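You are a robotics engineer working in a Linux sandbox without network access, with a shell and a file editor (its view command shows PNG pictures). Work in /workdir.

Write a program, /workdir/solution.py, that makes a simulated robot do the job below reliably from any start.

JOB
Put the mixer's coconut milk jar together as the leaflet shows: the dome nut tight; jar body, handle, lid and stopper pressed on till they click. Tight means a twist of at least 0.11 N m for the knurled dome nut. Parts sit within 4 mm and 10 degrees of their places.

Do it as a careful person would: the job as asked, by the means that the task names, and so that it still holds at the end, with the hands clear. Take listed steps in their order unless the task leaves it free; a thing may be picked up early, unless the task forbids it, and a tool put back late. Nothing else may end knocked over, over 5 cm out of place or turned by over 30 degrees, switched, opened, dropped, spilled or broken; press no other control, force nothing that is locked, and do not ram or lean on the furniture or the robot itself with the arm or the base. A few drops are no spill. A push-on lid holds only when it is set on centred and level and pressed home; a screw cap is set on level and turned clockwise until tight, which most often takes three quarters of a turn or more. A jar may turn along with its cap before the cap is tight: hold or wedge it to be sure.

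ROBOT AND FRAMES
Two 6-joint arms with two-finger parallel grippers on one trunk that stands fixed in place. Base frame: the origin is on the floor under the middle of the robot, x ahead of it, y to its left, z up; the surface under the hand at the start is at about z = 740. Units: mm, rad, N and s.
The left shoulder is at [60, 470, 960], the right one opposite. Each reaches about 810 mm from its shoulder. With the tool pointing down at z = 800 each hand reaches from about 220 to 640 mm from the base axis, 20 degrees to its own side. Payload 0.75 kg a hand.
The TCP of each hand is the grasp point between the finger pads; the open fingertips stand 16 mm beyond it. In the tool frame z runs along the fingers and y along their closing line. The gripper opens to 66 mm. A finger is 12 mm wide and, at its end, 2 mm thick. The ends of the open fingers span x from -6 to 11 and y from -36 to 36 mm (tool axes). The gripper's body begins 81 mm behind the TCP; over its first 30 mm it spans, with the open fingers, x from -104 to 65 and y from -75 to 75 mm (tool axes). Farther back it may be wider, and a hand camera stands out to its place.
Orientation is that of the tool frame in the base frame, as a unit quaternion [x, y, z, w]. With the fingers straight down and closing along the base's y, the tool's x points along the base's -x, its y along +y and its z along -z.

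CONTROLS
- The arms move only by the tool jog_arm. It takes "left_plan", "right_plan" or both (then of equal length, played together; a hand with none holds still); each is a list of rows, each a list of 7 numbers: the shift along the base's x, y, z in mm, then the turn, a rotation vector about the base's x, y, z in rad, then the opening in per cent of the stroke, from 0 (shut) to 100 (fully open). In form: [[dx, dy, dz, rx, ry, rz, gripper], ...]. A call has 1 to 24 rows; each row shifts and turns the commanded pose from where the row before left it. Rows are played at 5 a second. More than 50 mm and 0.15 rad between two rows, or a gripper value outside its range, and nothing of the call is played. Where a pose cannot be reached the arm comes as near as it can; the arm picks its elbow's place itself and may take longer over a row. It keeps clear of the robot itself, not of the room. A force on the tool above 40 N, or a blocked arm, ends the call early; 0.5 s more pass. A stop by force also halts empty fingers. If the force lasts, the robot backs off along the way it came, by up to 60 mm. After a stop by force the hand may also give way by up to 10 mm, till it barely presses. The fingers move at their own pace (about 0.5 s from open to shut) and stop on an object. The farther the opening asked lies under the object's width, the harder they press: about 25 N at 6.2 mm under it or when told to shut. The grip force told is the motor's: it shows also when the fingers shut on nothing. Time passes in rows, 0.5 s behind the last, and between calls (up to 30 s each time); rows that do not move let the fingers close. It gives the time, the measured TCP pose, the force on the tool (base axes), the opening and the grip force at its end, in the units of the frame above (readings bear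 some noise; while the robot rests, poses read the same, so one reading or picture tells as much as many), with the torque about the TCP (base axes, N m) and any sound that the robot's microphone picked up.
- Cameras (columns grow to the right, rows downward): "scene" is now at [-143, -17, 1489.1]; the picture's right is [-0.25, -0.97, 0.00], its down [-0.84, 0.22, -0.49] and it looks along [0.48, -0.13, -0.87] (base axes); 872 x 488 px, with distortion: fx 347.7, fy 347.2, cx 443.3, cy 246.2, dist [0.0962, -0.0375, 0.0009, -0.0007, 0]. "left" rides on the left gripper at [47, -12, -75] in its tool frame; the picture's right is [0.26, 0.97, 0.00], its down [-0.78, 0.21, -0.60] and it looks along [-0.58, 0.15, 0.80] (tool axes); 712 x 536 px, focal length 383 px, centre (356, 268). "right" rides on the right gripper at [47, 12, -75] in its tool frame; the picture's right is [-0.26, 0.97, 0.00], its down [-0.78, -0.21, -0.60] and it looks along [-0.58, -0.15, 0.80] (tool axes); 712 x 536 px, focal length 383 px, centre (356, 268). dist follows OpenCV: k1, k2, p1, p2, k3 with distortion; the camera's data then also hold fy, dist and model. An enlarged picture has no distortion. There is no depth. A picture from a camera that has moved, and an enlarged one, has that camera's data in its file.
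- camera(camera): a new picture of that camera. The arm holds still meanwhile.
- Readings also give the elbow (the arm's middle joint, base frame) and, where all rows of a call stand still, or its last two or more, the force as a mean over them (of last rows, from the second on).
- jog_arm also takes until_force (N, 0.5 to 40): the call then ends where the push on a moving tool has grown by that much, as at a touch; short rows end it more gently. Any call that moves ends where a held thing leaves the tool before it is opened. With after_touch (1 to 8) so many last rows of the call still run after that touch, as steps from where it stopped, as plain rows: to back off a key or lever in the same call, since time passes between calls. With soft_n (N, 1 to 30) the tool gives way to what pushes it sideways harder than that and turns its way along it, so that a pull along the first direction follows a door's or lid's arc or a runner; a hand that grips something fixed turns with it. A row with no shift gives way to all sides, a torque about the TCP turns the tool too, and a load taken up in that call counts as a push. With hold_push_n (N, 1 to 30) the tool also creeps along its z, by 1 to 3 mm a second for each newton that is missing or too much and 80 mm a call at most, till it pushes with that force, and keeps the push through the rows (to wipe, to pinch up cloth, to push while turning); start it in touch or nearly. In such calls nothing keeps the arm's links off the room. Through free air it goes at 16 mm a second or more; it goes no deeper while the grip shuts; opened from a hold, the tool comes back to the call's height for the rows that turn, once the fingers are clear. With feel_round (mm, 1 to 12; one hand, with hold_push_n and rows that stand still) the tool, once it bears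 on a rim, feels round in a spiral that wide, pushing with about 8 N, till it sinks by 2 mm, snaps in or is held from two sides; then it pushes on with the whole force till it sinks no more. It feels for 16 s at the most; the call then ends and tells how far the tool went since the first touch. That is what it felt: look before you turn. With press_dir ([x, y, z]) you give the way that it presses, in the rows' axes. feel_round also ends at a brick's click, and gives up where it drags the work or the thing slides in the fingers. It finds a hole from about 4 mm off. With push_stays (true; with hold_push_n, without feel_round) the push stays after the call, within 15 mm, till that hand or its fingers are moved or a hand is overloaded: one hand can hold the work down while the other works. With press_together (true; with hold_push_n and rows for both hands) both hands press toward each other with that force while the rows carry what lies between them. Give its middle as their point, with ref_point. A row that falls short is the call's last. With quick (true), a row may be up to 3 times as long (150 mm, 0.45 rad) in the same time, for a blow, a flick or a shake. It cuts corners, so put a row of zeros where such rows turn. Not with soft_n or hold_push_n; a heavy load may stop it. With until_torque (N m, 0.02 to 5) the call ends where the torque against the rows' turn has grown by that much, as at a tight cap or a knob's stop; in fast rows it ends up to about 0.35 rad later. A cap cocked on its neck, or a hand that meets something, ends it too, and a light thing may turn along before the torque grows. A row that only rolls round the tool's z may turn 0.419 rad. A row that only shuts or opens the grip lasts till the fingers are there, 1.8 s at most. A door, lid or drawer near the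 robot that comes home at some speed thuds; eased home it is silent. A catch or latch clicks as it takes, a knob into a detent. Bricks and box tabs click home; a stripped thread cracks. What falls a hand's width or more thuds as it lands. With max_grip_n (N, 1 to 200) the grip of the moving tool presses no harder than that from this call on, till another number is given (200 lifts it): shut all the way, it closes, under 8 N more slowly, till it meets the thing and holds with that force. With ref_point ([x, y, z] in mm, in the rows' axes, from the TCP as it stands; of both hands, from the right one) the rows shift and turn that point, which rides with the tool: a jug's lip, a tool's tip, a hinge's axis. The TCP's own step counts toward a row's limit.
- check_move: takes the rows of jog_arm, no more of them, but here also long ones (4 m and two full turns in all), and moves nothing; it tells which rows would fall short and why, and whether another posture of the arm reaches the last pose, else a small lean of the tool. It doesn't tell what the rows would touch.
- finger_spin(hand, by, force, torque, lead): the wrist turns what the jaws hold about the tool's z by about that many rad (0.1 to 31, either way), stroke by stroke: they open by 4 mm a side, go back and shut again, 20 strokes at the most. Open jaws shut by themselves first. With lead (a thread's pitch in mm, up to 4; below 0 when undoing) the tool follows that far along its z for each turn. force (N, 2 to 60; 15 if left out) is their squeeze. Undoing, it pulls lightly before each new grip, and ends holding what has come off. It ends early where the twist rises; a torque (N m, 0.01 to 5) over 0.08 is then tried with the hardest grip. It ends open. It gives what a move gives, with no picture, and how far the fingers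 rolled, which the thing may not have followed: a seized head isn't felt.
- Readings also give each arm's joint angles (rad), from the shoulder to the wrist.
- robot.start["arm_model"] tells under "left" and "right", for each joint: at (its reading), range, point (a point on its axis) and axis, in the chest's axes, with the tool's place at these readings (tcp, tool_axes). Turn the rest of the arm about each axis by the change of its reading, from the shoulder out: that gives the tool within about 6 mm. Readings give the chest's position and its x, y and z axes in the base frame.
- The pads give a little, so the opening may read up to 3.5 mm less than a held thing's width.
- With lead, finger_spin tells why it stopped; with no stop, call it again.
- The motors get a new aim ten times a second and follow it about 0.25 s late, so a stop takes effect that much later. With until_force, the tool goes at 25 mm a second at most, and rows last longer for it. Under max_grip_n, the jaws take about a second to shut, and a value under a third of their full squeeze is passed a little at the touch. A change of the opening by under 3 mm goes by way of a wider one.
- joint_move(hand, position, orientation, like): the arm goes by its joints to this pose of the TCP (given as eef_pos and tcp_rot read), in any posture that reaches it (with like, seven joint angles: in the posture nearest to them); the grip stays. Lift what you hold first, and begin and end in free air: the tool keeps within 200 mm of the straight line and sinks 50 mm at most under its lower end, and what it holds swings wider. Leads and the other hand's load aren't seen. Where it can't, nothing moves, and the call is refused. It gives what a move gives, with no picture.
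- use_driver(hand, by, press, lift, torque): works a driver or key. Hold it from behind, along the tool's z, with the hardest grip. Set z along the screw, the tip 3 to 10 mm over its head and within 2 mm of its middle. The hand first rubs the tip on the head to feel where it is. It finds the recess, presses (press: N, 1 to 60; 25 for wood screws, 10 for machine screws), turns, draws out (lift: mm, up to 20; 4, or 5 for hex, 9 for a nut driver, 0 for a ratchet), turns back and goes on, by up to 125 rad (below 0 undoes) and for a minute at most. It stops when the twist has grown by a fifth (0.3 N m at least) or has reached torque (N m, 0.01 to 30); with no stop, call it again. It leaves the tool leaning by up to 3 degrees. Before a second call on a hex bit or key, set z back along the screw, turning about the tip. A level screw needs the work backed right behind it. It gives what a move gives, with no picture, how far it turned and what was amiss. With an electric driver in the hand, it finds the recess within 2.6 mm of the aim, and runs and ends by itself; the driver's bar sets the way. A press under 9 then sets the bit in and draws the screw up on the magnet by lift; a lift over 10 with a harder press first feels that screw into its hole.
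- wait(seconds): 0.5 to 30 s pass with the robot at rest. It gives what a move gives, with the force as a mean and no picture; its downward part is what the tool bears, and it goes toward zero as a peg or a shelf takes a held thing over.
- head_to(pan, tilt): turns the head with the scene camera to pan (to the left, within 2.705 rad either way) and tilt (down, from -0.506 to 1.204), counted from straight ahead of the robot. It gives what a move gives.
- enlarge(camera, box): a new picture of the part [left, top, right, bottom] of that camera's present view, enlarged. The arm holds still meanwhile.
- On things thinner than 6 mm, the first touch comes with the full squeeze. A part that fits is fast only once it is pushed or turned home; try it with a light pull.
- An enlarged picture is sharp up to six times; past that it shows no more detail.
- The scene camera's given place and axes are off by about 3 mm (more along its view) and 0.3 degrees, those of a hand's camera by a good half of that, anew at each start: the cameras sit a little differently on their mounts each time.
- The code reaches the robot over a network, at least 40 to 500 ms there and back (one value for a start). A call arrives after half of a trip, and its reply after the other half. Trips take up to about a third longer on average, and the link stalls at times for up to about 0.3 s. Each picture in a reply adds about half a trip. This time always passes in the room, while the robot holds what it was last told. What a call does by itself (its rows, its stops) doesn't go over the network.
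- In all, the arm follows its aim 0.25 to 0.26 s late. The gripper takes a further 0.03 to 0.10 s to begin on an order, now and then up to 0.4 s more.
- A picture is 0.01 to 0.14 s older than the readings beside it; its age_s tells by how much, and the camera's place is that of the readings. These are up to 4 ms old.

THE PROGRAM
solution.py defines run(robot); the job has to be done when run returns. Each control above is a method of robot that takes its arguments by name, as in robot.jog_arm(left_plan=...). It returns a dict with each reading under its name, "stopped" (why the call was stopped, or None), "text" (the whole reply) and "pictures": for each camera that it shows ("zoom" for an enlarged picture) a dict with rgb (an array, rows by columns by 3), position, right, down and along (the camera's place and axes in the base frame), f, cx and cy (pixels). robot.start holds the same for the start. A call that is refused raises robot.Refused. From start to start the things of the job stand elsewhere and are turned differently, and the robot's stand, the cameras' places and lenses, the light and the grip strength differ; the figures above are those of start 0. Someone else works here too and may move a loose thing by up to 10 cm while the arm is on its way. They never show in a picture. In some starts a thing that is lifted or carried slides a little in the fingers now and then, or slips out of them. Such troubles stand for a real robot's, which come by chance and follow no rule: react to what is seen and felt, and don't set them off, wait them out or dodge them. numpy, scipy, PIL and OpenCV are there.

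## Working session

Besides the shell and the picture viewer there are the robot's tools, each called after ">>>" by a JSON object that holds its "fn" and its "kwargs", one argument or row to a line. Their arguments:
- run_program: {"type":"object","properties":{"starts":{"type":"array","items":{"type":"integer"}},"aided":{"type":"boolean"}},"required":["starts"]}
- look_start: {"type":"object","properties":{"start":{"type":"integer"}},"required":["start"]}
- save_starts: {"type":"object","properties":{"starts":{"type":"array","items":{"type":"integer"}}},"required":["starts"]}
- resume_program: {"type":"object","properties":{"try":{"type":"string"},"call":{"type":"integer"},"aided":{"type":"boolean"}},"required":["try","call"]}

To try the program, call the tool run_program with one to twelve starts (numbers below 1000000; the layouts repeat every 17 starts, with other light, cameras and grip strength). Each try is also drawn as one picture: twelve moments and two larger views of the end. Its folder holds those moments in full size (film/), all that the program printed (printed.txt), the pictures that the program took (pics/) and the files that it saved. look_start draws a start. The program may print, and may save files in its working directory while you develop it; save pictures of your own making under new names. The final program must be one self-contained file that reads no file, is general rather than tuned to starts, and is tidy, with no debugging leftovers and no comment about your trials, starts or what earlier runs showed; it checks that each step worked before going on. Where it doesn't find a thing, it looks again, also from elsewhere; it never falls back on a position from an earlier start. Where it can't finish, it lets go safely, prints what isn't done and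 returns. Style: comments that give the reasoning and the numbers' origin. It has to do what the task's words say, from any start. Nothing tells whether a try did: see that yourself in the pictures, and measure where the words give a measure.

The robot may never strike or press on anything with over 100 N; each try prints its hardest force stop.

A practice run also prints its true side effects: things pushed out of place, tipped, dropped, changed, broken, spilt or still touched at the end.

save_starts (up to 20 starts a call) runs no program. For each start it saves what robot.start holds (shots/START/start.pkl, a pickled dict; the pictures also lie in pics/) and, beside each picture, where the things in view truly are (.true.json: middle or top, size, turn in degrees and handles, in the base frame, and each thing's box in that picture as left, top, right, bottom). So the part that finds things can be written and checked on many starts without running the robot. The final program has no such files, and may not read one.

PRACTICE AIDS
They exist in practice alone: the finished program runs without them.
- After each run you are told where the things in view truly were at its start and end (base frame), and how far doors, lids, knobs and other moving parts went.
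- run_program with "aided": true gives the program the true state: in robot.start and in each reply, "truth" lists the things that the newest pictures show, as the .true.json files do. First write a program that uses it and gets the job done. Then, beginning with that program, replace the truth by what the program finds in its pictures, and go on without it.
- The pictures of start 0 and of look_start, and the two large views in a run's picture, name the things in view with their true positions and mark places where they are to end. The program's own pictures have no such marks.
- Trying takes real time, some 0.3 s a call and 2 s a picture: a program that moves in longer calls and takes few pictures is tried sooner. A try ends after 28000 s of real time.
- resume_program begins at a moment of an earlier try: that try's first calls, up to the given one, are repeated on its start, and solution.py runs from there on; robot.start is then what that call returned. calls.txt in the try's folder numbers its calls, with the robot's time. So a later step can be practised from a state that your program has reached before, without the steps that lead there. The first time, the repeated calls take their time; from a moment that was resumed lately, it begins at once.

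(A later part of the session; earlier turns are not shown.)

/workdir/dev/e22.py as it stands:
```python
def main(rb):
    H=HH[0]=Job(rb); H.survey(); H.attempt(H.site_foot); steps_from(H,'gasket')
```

```bash
cd /workdir/dev; wc -l s*.py harness.py x2.py e22.py; cat s55_link.py s50_arm.py
```

```text
   110 s10_geom.py
   164 s20_solids.py
    74 s30_kin.py
   258 s40_vision.py
   103 s42_parts.py
   250 s45_scene.py
   179 s50_arm.py
    85 s55_link.py
   314 s60_plan.py
   258 s70_work.py
   213 s80_job.py
    62 sfit.py
    44 harness.py
    69 x2.py
     2 e22.py
  2185 total
class Link:
    """The robot: passes calls on, keeps both arms' readings fresh and fetches pictures."""

    def __init__(self, robot):
        self.robot = robot
        self.arms = [Arm(self, name) for name in SIDE]
        for arm in self.arms:
            arm.take_readings(robot.start)
            arm.calibrate(robot.start["pictures"][arm.name])
        self.lenses = {arm.name: self._lens(robot.start["pictures"][arm.name]) for arm in self.arms}
        self.head = Thing("scene camera", [])
        self.clicks = 0
        for arm in self.arms:
            arm.anchor()

    @staticmethod
    def _lens(data):
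        return {"f": data["f"], "centre": np.array([data["cx"], data["cy"]]), "dist": data.get("dist", (0, 0)),
                "size": np.array(data["rgb"].shape[1::-1])}

    def call(self, control, **arguments):
        try:
            reply = getattr(self.robot, control)(**arguments)
        except self.robot.Refused as refusal:
            raise Setback("the robot refused a call: %s" % refusal)
        self.clicks += bool(re.search(r"heard:.*(snap|click)", reply["text"]))
        if "left_eef_pos" in reply:
            for arm in self.arms:
                arm.take_readings(reply)
        return reply

    def turn_head(self, pan, tilt):
        self.call("head_to", pan=pan, tilt=tilt)
        data = self.call("camera", camera="scene")["pictures"]["scene"]
        self.lenses["scene"], self.head.pose = self._lens(data), camera_pose(data)

    def _pixels(self, name, camera, points):
        lens, X = self.lenses[name], apply(inv(camera.pose), points)
        flat = X[:, :2] / np.maximum(X[:, 2:], 10)
        r2 = np.minimum(np.sum(flat ** 2, axis=1, keepdims=True), 1.5)
        pixels = lens["f"] * flat * (1 + lens["dist"][0] * r2 + lens["dist"][1] * r2 ** 2) + lens["centre"]
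        return np.clip(pixels, 0, lens["size"])

    def _enlarged(self, name, middle, zoom):
        size = self.lenses[name]["size"]
        half = size / (2 * np.clip(zoom, 1, 6))
        middle = np.clip(middle, half, size - half)
        corners = [int(round(v)) for v in np.r_[middle - half, middle + half]]
        return self.call("enlarge", camera=name, box=corners)["pictures"]["zoom"]

    def picture(self, arm):
        return Picture(self.call("camera", camera=arm.name)["pictures"][arm.name], arm.camera)

    def close_up(self, arm, points):
        """An enlarged picture that just shows the points: from an arm's camera, or else from the head."""
        name, camera = ("scene", self.head) if arm is None else (arm.name, arm.camera)
        pixels = self._pixels(name, camera, points)
        low, high = pixels.min(axis=0), pixels.max(axis=0)
        return Picture(self._enlarged(name, (low + high) / 2, (self.lenses[name]["size"] / (high - low + 1)).min()), camera)

    def mosaic(self, points, grid):
        """One large picture of the points from the head, pieced together from a grid of enlarged ones."""
        pixels = self._pixels("scene", self.head, points)
        low, cell = pixels.min(axis=0), np.ptp(pixels, axis=0) / grid
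        zoom = (self.lenses["scene"]["size"] / (1.08 * cell)).min()
        tiles = [self._enlarged("scene", low + cell * (np.array(index) + 0.5), zoom) for index in np.ndindex(*grid)]
        return Picture(stitched(tiles), self.head)


def stitched(tiles):
    """Enlarged pictures share one viewpoint and have no distortion, so they differ by scale and shift only."""
    f = min(tile["f"] for tile in tiles)
    corners = [(np.array([(0, 0), tile["rgb"].shape[1::-1]]) - [tile["cx"], tile["cy"]]) * f / tile["f"] for tile in tiles]
    centre = -np.min(corners, axis=(0, 1))
    width, height = (np.max(corners, axis=(0, 1)) + centre).astype(int)
    rgb = np.zeros((height, width, 3), np.uint8)
    for tile, (corner, _) in zip(tiles, corners):
        scale = f / tile["f"]
        warp = np.c_[np.eye(2) * scale, corner + centre + 0.5 * (scale - 1)]
        layer = cv2.warpAffine(tile["rgb"], warp, (width, height), flags=cv2.INTER_CUBIC, borderMode=cv2.BORDER_REPLICATE)
        covered = cv2.warpAffine(np.ones(tile["rgb"].shape[:2], np.uint8), warp, (width, height), flags=cv2.INTER_NEAREST)
        rgb[covered > 0] = layer[covered > 0]
    return {"rgb": rgb, "f": f, "cx": centre[0], "cy": centre[1]}


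# ---------------------------------------------------------------------------
# An arm: where its hand truly is, and how to get it somewhere despite friction.
# ---------------------------------------------------------------------------
STROKE = 66.0
# The middle of the fingertips, in the tool frame.
PAD = np.array([3.0, 0.0, 16.7])
# Each joint is a spring (N mm/rad) between its command and its link. Gravity
# pulls it past the command, by so many rad for each mm of the hand's lever, and
# it only starts once the command leads by its lost motion, which grows with
# that lever, too. All were fitted to moves between random postures.
STIFFNESS = np.array([43, 265, 227, 10.4, 37, 10.4]) * 1e3
SAG = np.array([0, 40, 28, 90, 70, 0]) * 1e-6
LOST_MOTION, LOST_MOTION_PER_MM = np.array([4, 2, 9, 2.5, 2, 5.5]) * 1e-3, np.array([0, 25, 0, 0, 0, 0]) * 1e-6
# The hand camera's nominal place and axes in the tool frame, from the robot's description.
MOUNTS = {name: pose((47.2, 12.5 * s, -75), Rotation.from_matrix(
    [[-0.2563 * s, -0.7758, -0.5765], [0.9666, -0.206 * s, -0.1526 * s], [0, -0.5964, 0.8027]]).as_matrix())
    for name, s in SIDE.items()}


class Setback(Exception):
    """A step did not go as planned."""


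class Arm:
    # The reading's error has a lasting part, as if each joint were misread, and
    # a passing part that belongs to one posture. Pictures tell about both.
    LASTING = np.diag(np.array([0.015, 0.015, 0.015, 0.045, 0.045, 0.045]) ** 2)
    PASSING = spread(2.0, 0.6)

    def __init__(self, link, name):
        self.link, self.name, self.side = link, name, SIDE[name]
        self.camera, self.mount = Thing(name + " camera", []), MOUNTS[name]
        self.fingers = [Thing("finger", FINGERS[side], rides_with=self.camera) for side in (1, -1)]
        self.housing = Thing("hand", [box(FINGER, *spans) for spans in HAND_BOXES], inv(self.mount), self.camera)
        self.error = np.zeros(12)
        self.error_spread = block_diag(self.LASTING, self.PASSING)
        self.command, self.bias = None, np.zeros(6)
        # hold is the Move under way while the hand holds a part.
        self.opening, self.hold, self.q = STROKE, None, None

    def take_readings(self, reply):
        q = np.array(reply[self.name + "_joint angles"])[[0, 1, 3, 4, 5, 6]]
        # The position is told more finely than the joint angles are.
        q[:3] += np.linalg.lstsq(jacobian(self.side, q)[:3, :3],
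                                 reply[self.name + "_eef_pos"] - forward(self.side, q)[:3, 3], rcond=0.02)[0]
        if self.q is not None:
            kept = np.exp(-np.abs(q - self.q).sum() / 3)
            fade = np.diag(np.r_[np.ones(6), np.full(6, kept)])
            self.error = fade @ self.error
            self.error_spread = fade @ self.error_spread @ fade + block_diag(np.zeros((6, 6)), (1 - kept ** 2) * self.PASSING)
        self.q, self.width = q, reply[self.name + "_grip_width"]
        self.force, self.torque = np.array(reply[self.name + "_contact_force"]), np.array(reply[self.name + "_wrist_torque"])
        self.update()

    def update(self):
        self.tool = moved(forward(self.side, self.q + self.error[:6]), self.error[6:])
        self.camera.pose = self.tool @ self.mount
        for side, finger_ in zip((1, -1), self.fingers):
            finger_.pose = inv(self.mount) @ pose(EY * side * self.width / 2)

    def solids(self):
        return self.fingers + [self.housing]

    def calibrate(self, data):
        """The camera sits a little off its nominal place: the open finger blades in a picture tell by how much."""
        camera = Thing("mount", [], self.mount)
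        blades = [Thing("blade", FINGERS[side][:1], pose(EY * side * self.width / 2)) for side in (1, -1)]
        fit([Picture(data, camera)], blades, blades, {camera: (self.mount, spread(1.5, 0.12))}, (20, 12, 7, 4, 3))
        self.mount = camera.pose
        self.update()

    def camera_prior(self):
        H = self._sensitivity()
        return self.camera.pose, H @ self.error_spread @ H.T + spread(0.2, 0.1)

    def _sensitivity(self):
        return lever(self.tool[:3, :3] @ self.mount[:3, 3]) @ np.c_[jacobian(self.side, self.q), np.eye(6)]

    def learn(self, prior, covariance):
        """Take over the camera pose that a fit from this prior has left, as a Kalman filter would."""
        gain = self.error_spread @ self._sensitivity().T @ np.linalg.inv(prior[1])
        seen = self.camera.pose
        self.error = self.error + gain @ step_between(prior[0], seen)
        self.error_spread = self.error_spread - gain @ (prior[1] - covariance) @ gain.T
        self.error[6:] = step_between(forward(self.side, self.q + self.error[:6]), seen @ inv(self.mount))
        self.update()

    def joints_for(self, tool):
        q = inverse(self.side, moved(tool, -self.error[6:])) - self.error[:6]
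        if not np.all((q > JOINT_LOW) & (q < JOINT_HIGH)):
            raise Setback("the %s arm cannot reach that far" % self.name)
        return q

    def command_for(self, q, way=0.0, push=(0, 0, 0)):
        """The pose to command so that the joints stand at q, on the verge of turning this way, and push so."""
        T, axes, points = chain(self.side, q)
        levers = np.sum(np.cross(T[:3, 3] - 110 * T[:3, 2] - points, -EZ) * axes, axis=1)
        strain = np.sum(np.cross(apply(T, PAD) - points, push) * axes, axis=1) / STIFFNESS
        lead = np.clip(way + strain / 0.002, -1, 1) * (LOST_MOTION + LOST_MOTION_PER_MM * np.abs(levers))
        return forward(self.side, q - SAG * levers + self.bias + lead + strain)

    def anchor(self):
        """Rows only shift the commanded pose, which cannot be read. A joint move sets it to a known one."""
        self.bias = np.zeros(6)
        command = self.command_for(self.q)
        self.link.call("joint_move", hand=self.name, position=command[:3, 3].tolist(), like=np.insert(self.q, 2, 0).tolist(),
                       orientation=Rotation.from_matrix(command[:3, :3]).as_quat().tolist())
        self.command = command

    def play(self, commands, **options):
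        """Lead the commanded pose through these, a row for each or more where the robot's limits ask for it."""
        rows, before = [], self.command
        for command in commands:
            step = step_between(before, command)
            rolling = norm(command[:3, 2] - before[:3, 2]) + norm(step[:3]) < 1e-6
            count = int(max(norm(step[:3]) / 49, norm(step[3:]) / (0.41 if rolling else 0.148))) + 1
            rows += [step / count] * count
            before = command
        for first in range(0, len(rows), 24):
            plan = [row.tolist() + [100 * self.opening / STROKE] for row in rows[first:first + 24]]
            stopped = self.link.call("jog_arm", **{self.name + "_plan": plan}, **options)["stopped"]
            if stopped:
                self.anchor()
                raise Setback("the %s arm was stopped: %s" % (self.name, stopped))
        self.command = before

    def follow(self, path, free=True, push=(0, 0, 0), **options):
        """Go through these joint angles. Joints that have nowhere to go are held amid their lost motion.

        Half of what a move through free air misses by is made up in the next.
        """
        q, way, commands = self.q, np.zeros(6), []
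        for goal in path:
            q, way = goal, np.clip(way + (goal - q) / 0.002, -1, 1)
            commands.append(self.command_for(goal, way, push))
        self.play(commands, **options)
        if free:
            self.bias += 0.5 * np.clip(q - self.q, -0.015, 0.015) * (np.abs(way) > 0.7)

    def line(self, goal, pace=40.0, **options):
        """Go straight to a pose, by at most pace mm a row."""
        step = step_between(self.tool, goal)
        count = int(max(norm(step[:3]) / pace, norm(step[3:]) / 0.12)) + 1
        self.follow([self.joints_for(moved(self.tool, step * (k + 1) / count)) for k in range(count)], **options)

    def nudge(self, point, shift, turn=0.0):
        """Move a point that rides with the tool sideways by a millimetre or two, and roll the tool.

        The wrist joints alone do it: they have hardly any lost motion.
        """
        J = jacobian(self.side, self.q + self.error[:6], point)
        step = np.linalg.solve(J[[0, 1, 5], 3:], np.r_[shift[:2], turn])
        self.follow([self.q + np.r_[0, 0, 0, step]])

    def press(self, force, start=0.0):
        """Bear straight down on what the hand touches, by 2 N more each row."""
        forces = np.linspace(start, force, int(abs(force - start) / 2) + 2)[1:]
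        self.play([self.command_for(self.q, push=-EZ * f) for f in forces])

    def roll(self, to, pace=0.4, force=0.0, **options):
        """Turn the last joint alone, to this angle, while bearing down."""
        angles = np.linspace(self.q[5], to, int(abs(to - self.q[5]) / pace) + 2)
        self.follow([np.r_[self.q[:5], angle] for angle in angles], free=False, push=-EZ * force, **options)

    def grip(self, opening, **options):
        self.opening = opening
        self.play([self.command_for(self.q)], **options)

    def swing(self, start, end):
        """Joint angles from start to end, one set for each row. All joints turn evenly, so none meets a limit."""
        along = [forward(self.side, start + (end - start) * share) for share in np.linspace(0, 1, 9)]
        steps = np.array([step_between(a, b) for a, b in zip(along, along[1:])])
        count = int(8 * max(np.linalg.norm(steps[:, :3], axis=1).max() / 42, np.linalg.norm(steps[:, 3:], axis=1).max() / 0.135)) + 1
        if np.abs(end - start).max() < 1e-6:
            return []
        # The first and last rows are half as long, to start and stop gently.
        return [start + (end - start) * min((k + 0.5) / count, 1) for k in range(count + 1)]
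```

```bash
cd /workdir/dev; cat s70_work.py s80_job.py
```

```text
# ---------------------------------------------------------------------------
# Handling: look, take, carry, set down.
# ---------------------------------------------------------------------------
TOOL_DOWN = np.diag([-1.0, 1.0, -1.0])
# The stretch of table on which the things may lie, and the head's pan and tilt that show it.
WORK_AREA = np.array([(x, y, z) for x in (200, 730) for y in (-700, 460) for z in (TABLE_Z, TABLE_Z + 120)])
HEAD_PAN, HEAD_TILT = -0.13, 0.85


def swivel(camera, picture, shift):
    """Turn a camera so that what it should see moves by shift pixels."""
    camera.pose = camera.pose @ pose(R=rot(np.array([shift[1], -shift[0], 0]) / picture.f))


def ball(centre, radius):
    return centre + radius * np.vstack([np.eye(3), -np.eye(3)])


class Handler:
    def __init__(self, robot):
        self.link, self.scene = Link(robot), Scene()
        self.arms = self.link.arms
        self.link.turn_head(HEAD_PAN, HEAD_TILT)

    # ----- looking

    def hands(self):
        return [thing for arm in self.arms for thing in arm.solids()]

    def align_head(self, picture):
        """The hands' pictures have the last word on where things are: fit the head's own place to them."""
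        head, hiding = self.link.head, self.scene.known() + self.hands()
        fixed = [part for part in self.scene.known() if isinstance(part.carriers()[-1], Part) and part.name != "leaflet"]
        if fixed:
            swivel(head, picture, best_shift(picture, fixed, hiding, 0.012 * picture.f)[0])
            fit([picture], fixed, hiding, {head: (head.pose, spread(4, 0.1))}, (8, 5, 3))

    def survey(self):
        """With both hands out of the way, find out from the head what lies where."""
        for arm in self.arms:
            self.park(arm)
        picture = self.link.mosaic(WORK_AREA, (3, 2))
        self.align_head(picture)
        self.scene.survey(picture)

    def look(self, arm, close=None, seek=None, head=False):
        """Fit the hand's pose and all things in view to its camera's picture; tells how well each agrees.

        close is a part to enlarge as well (with head, also from there); seek one that may be 14 mm off.
        """
        scene, camera = self.scene, arm.camera
        pictures = [self.link.picture(arm)]
        if close is not None:
            pictures.append(self.link.close_up(arm, close.centre() + 1.25 * (close.cloud() - close.centre())))
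        wide, prior = pictures[0], arm.camera_prior()
        things, hiding = scene.known(), scene.known() + self.hands()
        variances = np.diag(prior[1])
        doubt = 2.2 * wide.f * np.sqrt(variances[3:].max() + variances[:3].max() / 200 ** 2)
        if doubt > 14:
            swivel(camera, wide, best_shift(wide, [t for t in things if camera not in t.carriers()], hiding, min(doubt, 60))[0])
        counts = np.bincount(Edges(wide, things, hiding).owner, minlength=len(things))
        if head:
            pictures.append(self.link.close_up(None, ball(close.centre(), close.radius + 30)))
            self.align_head(pictures[-1])
            counts += np.bincount(Edges(pictures[-1], things, hiding).owner, minlength=len(things))
        things = [thing for thing, count in zip(things, counts) if count > 3 or thing is seek]
        priors = {c: (c.pose, c.spread) for thing in things for c in thing.carriers() if isinstance(c, Part)}
        priors[camera] = prior
        shares, spreads = fit([wide], things, hiding, priors, (30, 20, 12, 7, 4, 3) if doubt > 14 else (14, 8, 4, 3))
        if seek is not None:
            middle = seek.centre()
            shift, _ = best_shift(wide, scene.group(seek), hiding, 14 * wide.f / norm(middle - camera.pose[:3, 3]))
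            found = shifted(seek.world(), wide.point_at(wide.pixel_of(middle) + shift, middle[2]) - middle)
            seek.pose = seek.pose @ inv(seek.world()) @ found
            priors[seek] = (seek.pose, seek.spread)
        if head:
            priors[self.link.head] = (self.link.head.pose, spread(2, 0.05))
        if seek is not None or close is not None:
            shares, spreads = fit(pictures, things, hiding, priors, (16, 10, 6, 4, 3) if head else (8, 5, 3))
        arm.learn(prior, spreads[camera])
        self.pictures = pictures
        return shares

    @staticmethod
    def expect(shares, part):
        """Raise a setback if enough of a part should show, and does not."""
        share, count = shares.get(part, (1, 0))
        if count > 12 and share < 0.7 * part.least_share:
            raise Setback("the %s is not where it was" % part.name)

    def colours(self, picture, wide, without):
        colours = Colours(picture, wide)
        for thing in self.scene.known() + self.hands():
            if without not in thing.carriers():
                colours.explain(thing)
        return colours

    def view(self, target, distance, without=()):
        """Bring an empty hand's camera to bear on a point; gives that arm."""
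        arm, q = viewpoint(self.scene, [arm for arm in self.arms if arm.hold is None], target, distance, without)
        arm.opening = STROKE
        self.travel(arm, q)
        self.look(arm)
        return arm

    def inspect(self, part):
        """From the head alone it is hard to tell how a part lies: judge that anew, from close by as well."""
        if part.pose is None:
            self.hunt(part)
        place = part.centre()
        arm = self.view(place, 165 + part.radius, self.scene.group(part))
        around = ball(place, 1.2 * part.radius + 18)
        wide, near, far = self.link.picture(arm), self.link.close_up(arm, around), self.link.close_up(None, around)
        self.align_head(far)
        self.scene.search(part, self.colours(near, wide, part), far, self.hands())
        if part.pose is None:
            part.refuted.append(place)
            raise Setback("the %s is not where it was" % part.name)
        part.refuted = []

    def hunt(self, part):
        """The head cannot see a part: look for it with the hands' cameras, all over the table."""
        for y, x in ((y, x) for y in (-120, 80, -320, 260, -520) for x in (540, 340)):
            try:
                wide = self.link.picture(self.view(np.array([x, y, TABLE_Z]), 330))
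            except Setback:
                continue
            self.scene.search(part, self.colours(wide, wide, part), hands=self.hands())
            if part.pose is not None:
                return
        raise Setback("the %s is nowhere to be seen" % part.name)

    # ----- moving

    def park(self, arm):
        """Take a hand out of the other's way and out of the head camera's view."""
        goal = inverse(arm.side, pose([250, -490 * arm.side - 30, 1060], TOOL_DOWN))
        if np.abs(arm.q - goal)[:3].max() > 0.1:
            arm.follow(plan_route(self.scene, arm, goal))

    def travel(self, arm, goal):
        for other in self.arms:
            if other is not arm:
                self.park(other)
        arm.follow(plan_route(self.scene, arm, goal))

    @staticmethod
    def aim(arm, goal, point, tolerance):
        """Bring a point of the tool frame to within tolerance mm of its place, seen from above."""
        for _ in range(4):
            here = apply(arm.tool, point)
            miss, step = apply(goal, point) - here, step_between(arm.tool, goal)
            if norm(miss[:2]) > 3.5 or abs(miss[2]) > 2.5 or norm(step[3:5]) > 2.5 * DEG:
                arm.line(goal)
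            elif norm(miss[:2]) > tolerance or abs(step[5]) > 1.5 * DEG:
                arm.nudge(here, miss, step[5])
            else:
                break

    def take(self, move):
        arm, part = move.arm, move.part

        def above(height):
            return backed(part.world() @ move.grip, height)

        arm.opening = move.opening
        self.travel(arm, facing(arm.side, raised(arm.side, arm.joints_for(above(40)), 70), part.centre()))
        self.expect(self.look(arm, close=part, seek=part), part)
        arm.line(above(30))
        self.expect(self.look(arm), part)
        self.aim(arm, above(30), PAD, 1.5)
        arm.line(above(0), pace=12)
        self.expect(self.look(arm), part)
        self.aim(arm, above(0), PAD, 0.8)
        arm.grip(0)
        # The pads give, and the body's flaring wall reads wider than it is.
        if not max(move.width - 4, 0.7) < arm.width < move.width + 5:
            arm.grip(move.opening)
            raise Setback("the fingers missed the " + part.name)
        part.ride_with(arm.camera)
        part.spread, arm.hold = spread(1.5, 3), move
        arm.line(shifted(arm.tool, EZ * move.lift), pace=15)
        self.check_hold(arm)

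    def check_hold(self, arm, head=False):
        """Measure how a part sits in the fingers; if it has slid, try its likely new places."""
        part = arm.hold.part
        before = part.pose
        shares = self.look(arm, close=part, head=head)
        if shares.get(part, (0, 0))[0] < part.least_share + 0.2:
            pictures, results = [self.link.picture(arm)], [(shares.get(part, (0, 0))[0] + 0.05, part.pose)]
            pad = inv(arm.mount) @ pose(PAD)
            for x, z, turn in np.ndindex(3, 3, 3):
                part.pose = pad @ pose(5.0 * np.array([x - 1, 0, z - 1]), rot(EY * (turn - 1) * 12 * DEG)) @ inv(pad) @ before
                found, _ = fit(pictures, [part], self.scene.known() + arm.fingers, {part: (part.pose, spread(2, 4))}, (14, 8, 4, 3))
                results.append((overall(found), part.pose))
            part.pose = max(results, key=lambda result: result[0])[1]
            shares = self.look(arm, close=part, head=head)
        self.expect(shares, part)
        return shares

    @staticmethod
    def tool_for(arm, goal):
        """The tool pose that puts the held part at the goal pose."""
        return goal @ inv(arm.hold.part.world()) @ arm.tool

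    def let_go(self, arm):
        """Ease off any push, open the fingers a little and draw them back."""
        move = arm.hold
        arm.follow([arm.q], free=False)
        move.part.ride_with(None)
        arm.hold = None
        arm.grip(move.release)
        self.back_off(arm)

    @staticmethod
    def back_off(arm):
        arm.line(backed(arm.tool, 30), pace=15)
        arm.follow(arm.swing(arm.q, raised(arm.side, arm.q, 40)))

    def set_down(self, move):
        arm, part = move.arm, move.part
        arm.line(self.tool_for(arm, shifted(move.goal, -EZ * 1.5)), pace=6, free=False)
        self.let_go(arm)
        self.scene.settle(part, arm.camera.pose[:3, 3])

    def fetch(self, part, goals, goal_costs=0.0, fitting=True):
        """Get a part in hand and over one of the goals, setting it down for a new grip where need be; gives the last Move."""
        for _ in range(6):
            held = any(arm.hold for arm in self.arms)
            if not held and not self.scene.is_pegged(part):
                self.inspect(part)
            move, _ = Planner(self.scene, self.arms, part).plan(goals(), goal_costs, fitting)
            arm = move.arm
            if held:
                arm.hold = move
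            else:
                self.take(move)
            self.travel(arm, arm.joints_for(self.tool_for(arm, shifted(move.goal, EZ * move.drop))))
            self.check_hold(arm)
            if move.final:
                return move
            self.set_down(move)
        raise Setback("the %s will not lie so that a hand can take it" % part.name)

    def recover(self):
        """After a setback: get the hands clear, then see anew what lies where."""
        for arm in self.arms:
            if arm.hold is not None and arm.width < max(arm.hold.width - 6, 0.7):
                arm.hold.part.pose = arm.hold.part.rides_with = arm.hold = None
            if arm.tool[2, 3] < TABLE_Z + 260:
                if arm.hold is None:
                    self.back_off(arm)
                else:
                    part = arm.hold.part
                    rise = Room(self.scene, self.scene.group(part)).rise_to_clear(part.cloud())
                    arm.line(shifted(arm.tool, EZ * max(rise + 15, 15)), pace=10)
        self.survey()


# ---------------------------------------------------------------------------
# The job, in the leaflet's order.
# ---------------------------------------------------------------------------
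class Step:
    """One part to be fitted: its point tip goes to the point at on the part it sits on.

    catches are the heights over that seat where it may catch on something, each
    with the play it has there; it is let go at the height stop. It fits in so
    many ways round (0: in any).
    """

    def __init__(self, name, on, at, catches, ways=0, stop=-1.5, clicks=False, tip=(0, 0, 0)):
        self.name, self.on, self.catches, self.ways, self.stop, self.clicks = name, on, catches, ways, stop, clicks
        self.at, self.tip = np.array(at, float), np.array(tip, float)


def on_spindle(name, height, ways=0):
    """The spindle's stud ends 78 mm over the foot's base and its square shank at 66.3 mm."""
    return Step(name, "foot", (0, 0, height), [(78 - height, 1.4), (66.3 - height, 1.0)], ways)


STEPS = (
    on_spindle("bush", 33.5), on_spindle("four-armed beater", 42.6, 4), on_spindle("spacer", 50.8), on_spindle("two-armed beater", 59, 4),
    # The nut's thread takes 6 mm over its seat.
    Step("nut", "foot", (0, 0, 67), [(11, 1.0)], stop=3.5),
    # No finger fits between the gasket and the foot's wall: it is let go just inside the wall and sinks home.
    Step("gasket", "foot", (0, 0, 30), [(16, 1.2)], stop=12.5),
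    Step("sleeve", "foot", (0, 0, 30.8), [(34, 3.0), (7.2, 1.4)]),
    Step("body", "foot", (0, 0, 38), [(91, 3.0), (8, 1.4)], ways=4, clicks=True),
    Step("handle", "body", (70.4, 0, 67.8), [(17.9, 0.6)], ways=1, clicks=True, tip=(6, 0, 54.5)),
    Step("lid", "body", (0, 0, 96.3), [(8.7, 1.4)], clicks=True),
    Step("stopper", "lid", (0, 0, 19.6), [(10.4, 1.0)], clicks=True),
)
# Where to aim next, in units of the play, when a part catches.
PECKS = ((0, 0), (0, 0), (1, 0), (-1, 0), (0, 1), (0, -1), (1.4, 1.4), (-1.4, -1.4), (1.4, -1.4), (-1.4, 1.4))


class Job(Handler):
    def __init__(self, robot):
        super().__init__(robot)
        self.foot, self.done = self.scene["foot"], []

    def seat(self, step, yaw=None):
        """A part's pose when fitted, turned by yaw from the part it sits on; by default as near as may be to its present turn."""
        base = self.scene[step.on].world()
        if yaw is None:
            yaw = yaw_of(self.scene[step.name].world()) - yaw_of(base)
            yaw -= wrap(yaw, 2 * np.pi / step.ways) if step.ways else 0
        R = rot(EZ * (yaw_of(base) + yaw))
        return pose(apply(base, step.at) - R @ step.tip, R)

    def seats(self, step):
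        ways = step.ways or 24
        return [self.seat(step, 2 * np.pi * k / ways) for k in range(ways)]

    def offset(self, step):
        """Where a part's tip is, from its seat."""
        return apply(self.scene[step.name].world(), step.tip) - apply(self.scene[step.on].world(), step.at)

    def site_foot(self):
        """The nut needs an upright hand over the foot, and the other hand has to reach it, too. Move it if it stands ill."""
        scene, foot = self.scene, self.foot
        group = scene.group(foot)
        sites, spare = free_sites(scene, 66, group)
        sites = np.vstack([sites, foot.pose[:3, 3]])
        spare = np.r_[spare, np.linalg.norm(Room(scene, group).points[:, :2] - foot.pose[:2, 3], axis=1).min() - 66]
        right, left = (np.linalg.norm((sites - shoulder(side))[:, :2], axis=1) for side in (1, -1))
        # An upright hand works well up to 540 mm from its shoulder; rolling, it sweeps a circle of 120 mm.
        costs = left + 5 * np.maximum(right - 540, 0) + 2 * np.maximum(25 - spare, 0)
        if scene["leaflet"].pose is not None:
            costs += 5 * np.maximum(150 - cKDTree(scene["leaflet"].cloud()[:, :2]).query(sites[:, :2])[0], 0)
        costs[-1] += 200 * (foot.pose[2, 2] < np.cos(2 * DEG)) - 45
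        if costs.argmin() < len(sites) - 1 or any(arm.hold and arm.hold.part is foot for arm in self.arms):
            site = sites[costs[:-1].argmin()]
            self.set_down(self.fetch(foot, lambda: [pose(site, R) for R in turns(EZ, np.arange(24) * 15 * DEG)], fitting=False))
        self.inspect(foot)

    def body_turn_costs(self, step):
        """The body may sit four ways round: what each would cost when the handle is to go on."""
        body, handle = self.scene["body"], self.scene["handle"]
        if handle.pose is None:
            return 0.0
        saved, costs = (body.pose, body.rides_with), []
        for seat in self.seats(step):
            body.pose, body.rides_with = seat, None
            try:
                costs.append(Planner(self.scene, self.arms, handle).plan(self.seats(STEPS[STEPS.index(step) + 1]))[1])
            except Setback:
                costs.append(np.inf)
        body.pose, body.rides_with = saved
        return np.minimum(np.array(costs), 60) - min(*costs, 60)

    def watch(self, arm, step):
        """Look at the held part and where it is to go; tells its height over its seat."""
        # The handle and the lid hide their places from the hand's own camera.
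        shares = self.check_hold(arm, head=step.name in ("handle", "lid"))
        self.expect(shares, self.scene[step.on])
        return self.offset(step)[2]

    def insert(self, arm, step):
        """Lower the held part past each place where it may catch. If it does, lift it and aim again."""
        part = self.scene[step.name]

        def tool_at(height, aside=(0, 0)):
            return self.tool_for(arm, shifted(self.seat(step), [*aside, height]))

        height = self.watch(arm, step)
        for catch, play in step.catches:
            for number, peck in enumerate(PECKS):
                if number or height > catch + 9:
                    arm.line(tool_at(catch + 6), pace=12)
                    height = self.watch(arm, step)
                for _ in range(2):
                    tip, goal = apply(inv(arm.tool) @ part.world(), step.tip), tool_at(height, play * np.array(peck))
                    if norm((apply(goal, tip) - apply(arm.tool, tip))[:2]) < 0.5 * play:
                        break
                    self.aim(arm, goal, tip, 0.4 * play)
                    height = self.watch(arm, step)
                arm.line(tool_at(max(catch - 7, step.stop), play * np.array(peck)), pace=3, free=False)
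                height = self.watch(arm, step)
                if height < catch - 2.5:
                    break
            else:
                raise Setback("the %s catches on its way down" % step.name)
        if height > step.stop + 1.5:
            arm.line(tool_at(step.stop), pace=5, free=False)

    def press_home(self, arm, step, clicks):
        """Bear down harder and harder till the click is heard; the pads hold about 30 N."""
        for force in (6, 12, 18, 24):
            if self.link.clicks == clicks:
                arm.press(force, force - 6)
        if self.link.clicks == clicks:
            raise Setback("the %s does not click home" % step.name)

    def tighten(self, arm, step):
        """Run the nut down, nearly a turn with each grip, till the twist has risen and the pads slip on it."""
        nut, move, idle = self.scene["nut"], arm.hold, []
        for stroke in range(14):
            # Bearing down with 10 N keeps the foot from turning along; the first 4 strokes cannot reach the seat.
            push = 3 if stroke < 4 else 10
            arm.roll(2.8 * arm.side, force=push)
            twist = -arm.torque @ arm.tool[:3, 2]
            arm.follow([arm.q], free=False)
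            if arm.hold is not None:
                self.attach(step, shifted(self.seat(step), EZ * 5))
                nut.spread, arm.hold = spread((0.3, 0.3, 1), 0.5), None
            arm.grip(move.width + 14)
            arm.roll(-2.9 * arm.side)
            arm.roll(-2.7 * arm.side)
            idle.append(-arm.torque @ arm.tool[:3, 2])
            self.expect(self.look(arm, close=nut), self.foot)
            self.strokes = (twist, idle[-1], self.offset(step)[2])
            if push == 10 and twist - np.median(idle) > 0.14:
                return self.back_off(arm)
            R = turn_between(arm.tool[:3, 2], -EZ) @ arm.tool[:3, :3]
            pad = np.array([0.5, 0, PAD[2]])
            self.aim(arm, pose(apply(self.foot.world(), step.at + EZ * 6) - R @ pad, R), pad, 1.0)
            arm.grip(0)
        raise Setback("the nut does not come tight")

    def attach(self, step, at):
        part = self.scene[step.name]
        part.pose, part.rides_with, part.spread = at, None, spread(0.7, 1)
        part.ride_with(self.foot)

    def confirm(self, arm, step):
        """Measure where a part has come to rest; if that is not its seat, it counts as loose again."""
        part = self.scene[step.name]
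        self.attach(step, self.seat(step))
        part.spread = spread((1.5, 1.5, 4), 4)
        shares = self.look(arm, close=part, head=True)
        miss, tilt = norm(self.offset(step)), angle_between(part.world()[:3, 2], EZ)
        self.last = (shares.get(part), miss, tilt / DEG)
        if shares.get(part, (0, 0))[0] < 0.7 * part.least_share or miss > 3.5 or tilt > 7 * DEG:
            part.ride_with(None)
            raise Setback("the %s is not in its seat" % step.name)
        part.spread = spread(0.7, 1)

    def fit_part(self, step):
        part = self.scene[step.name]
        costs = self.body_turn_costs(step) if step.name == "body" else 0.0
        arm = self.fetch(part, lambda: self.seats(step), costs).arm
        clicks = self.link.clicks
        self.insert(arm, step)
        if step.clicks:
            self.press_home(arm, step, clicks)
        if step.name == "nut":
            self.tighten(arm, step)
        else:
            self.let_go(arm)
        self.confirm(arm, step)

    def attempt(self, action, *arguments):
        for tries_left in range(5, -1, -1):
            try:
                return action(*arguments)
            except Setback as setback:
                print(setback)
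                if not tries_left:
                    raise
                self.recover()

    def work(self):
        self.survey()
        self.attempt(self.site_foot)
        for step in STEPS:
            self.attempt(self.fit_part, step)
            self.done.append(step)
        for arm in self.arms:
            self.park(arm)
```

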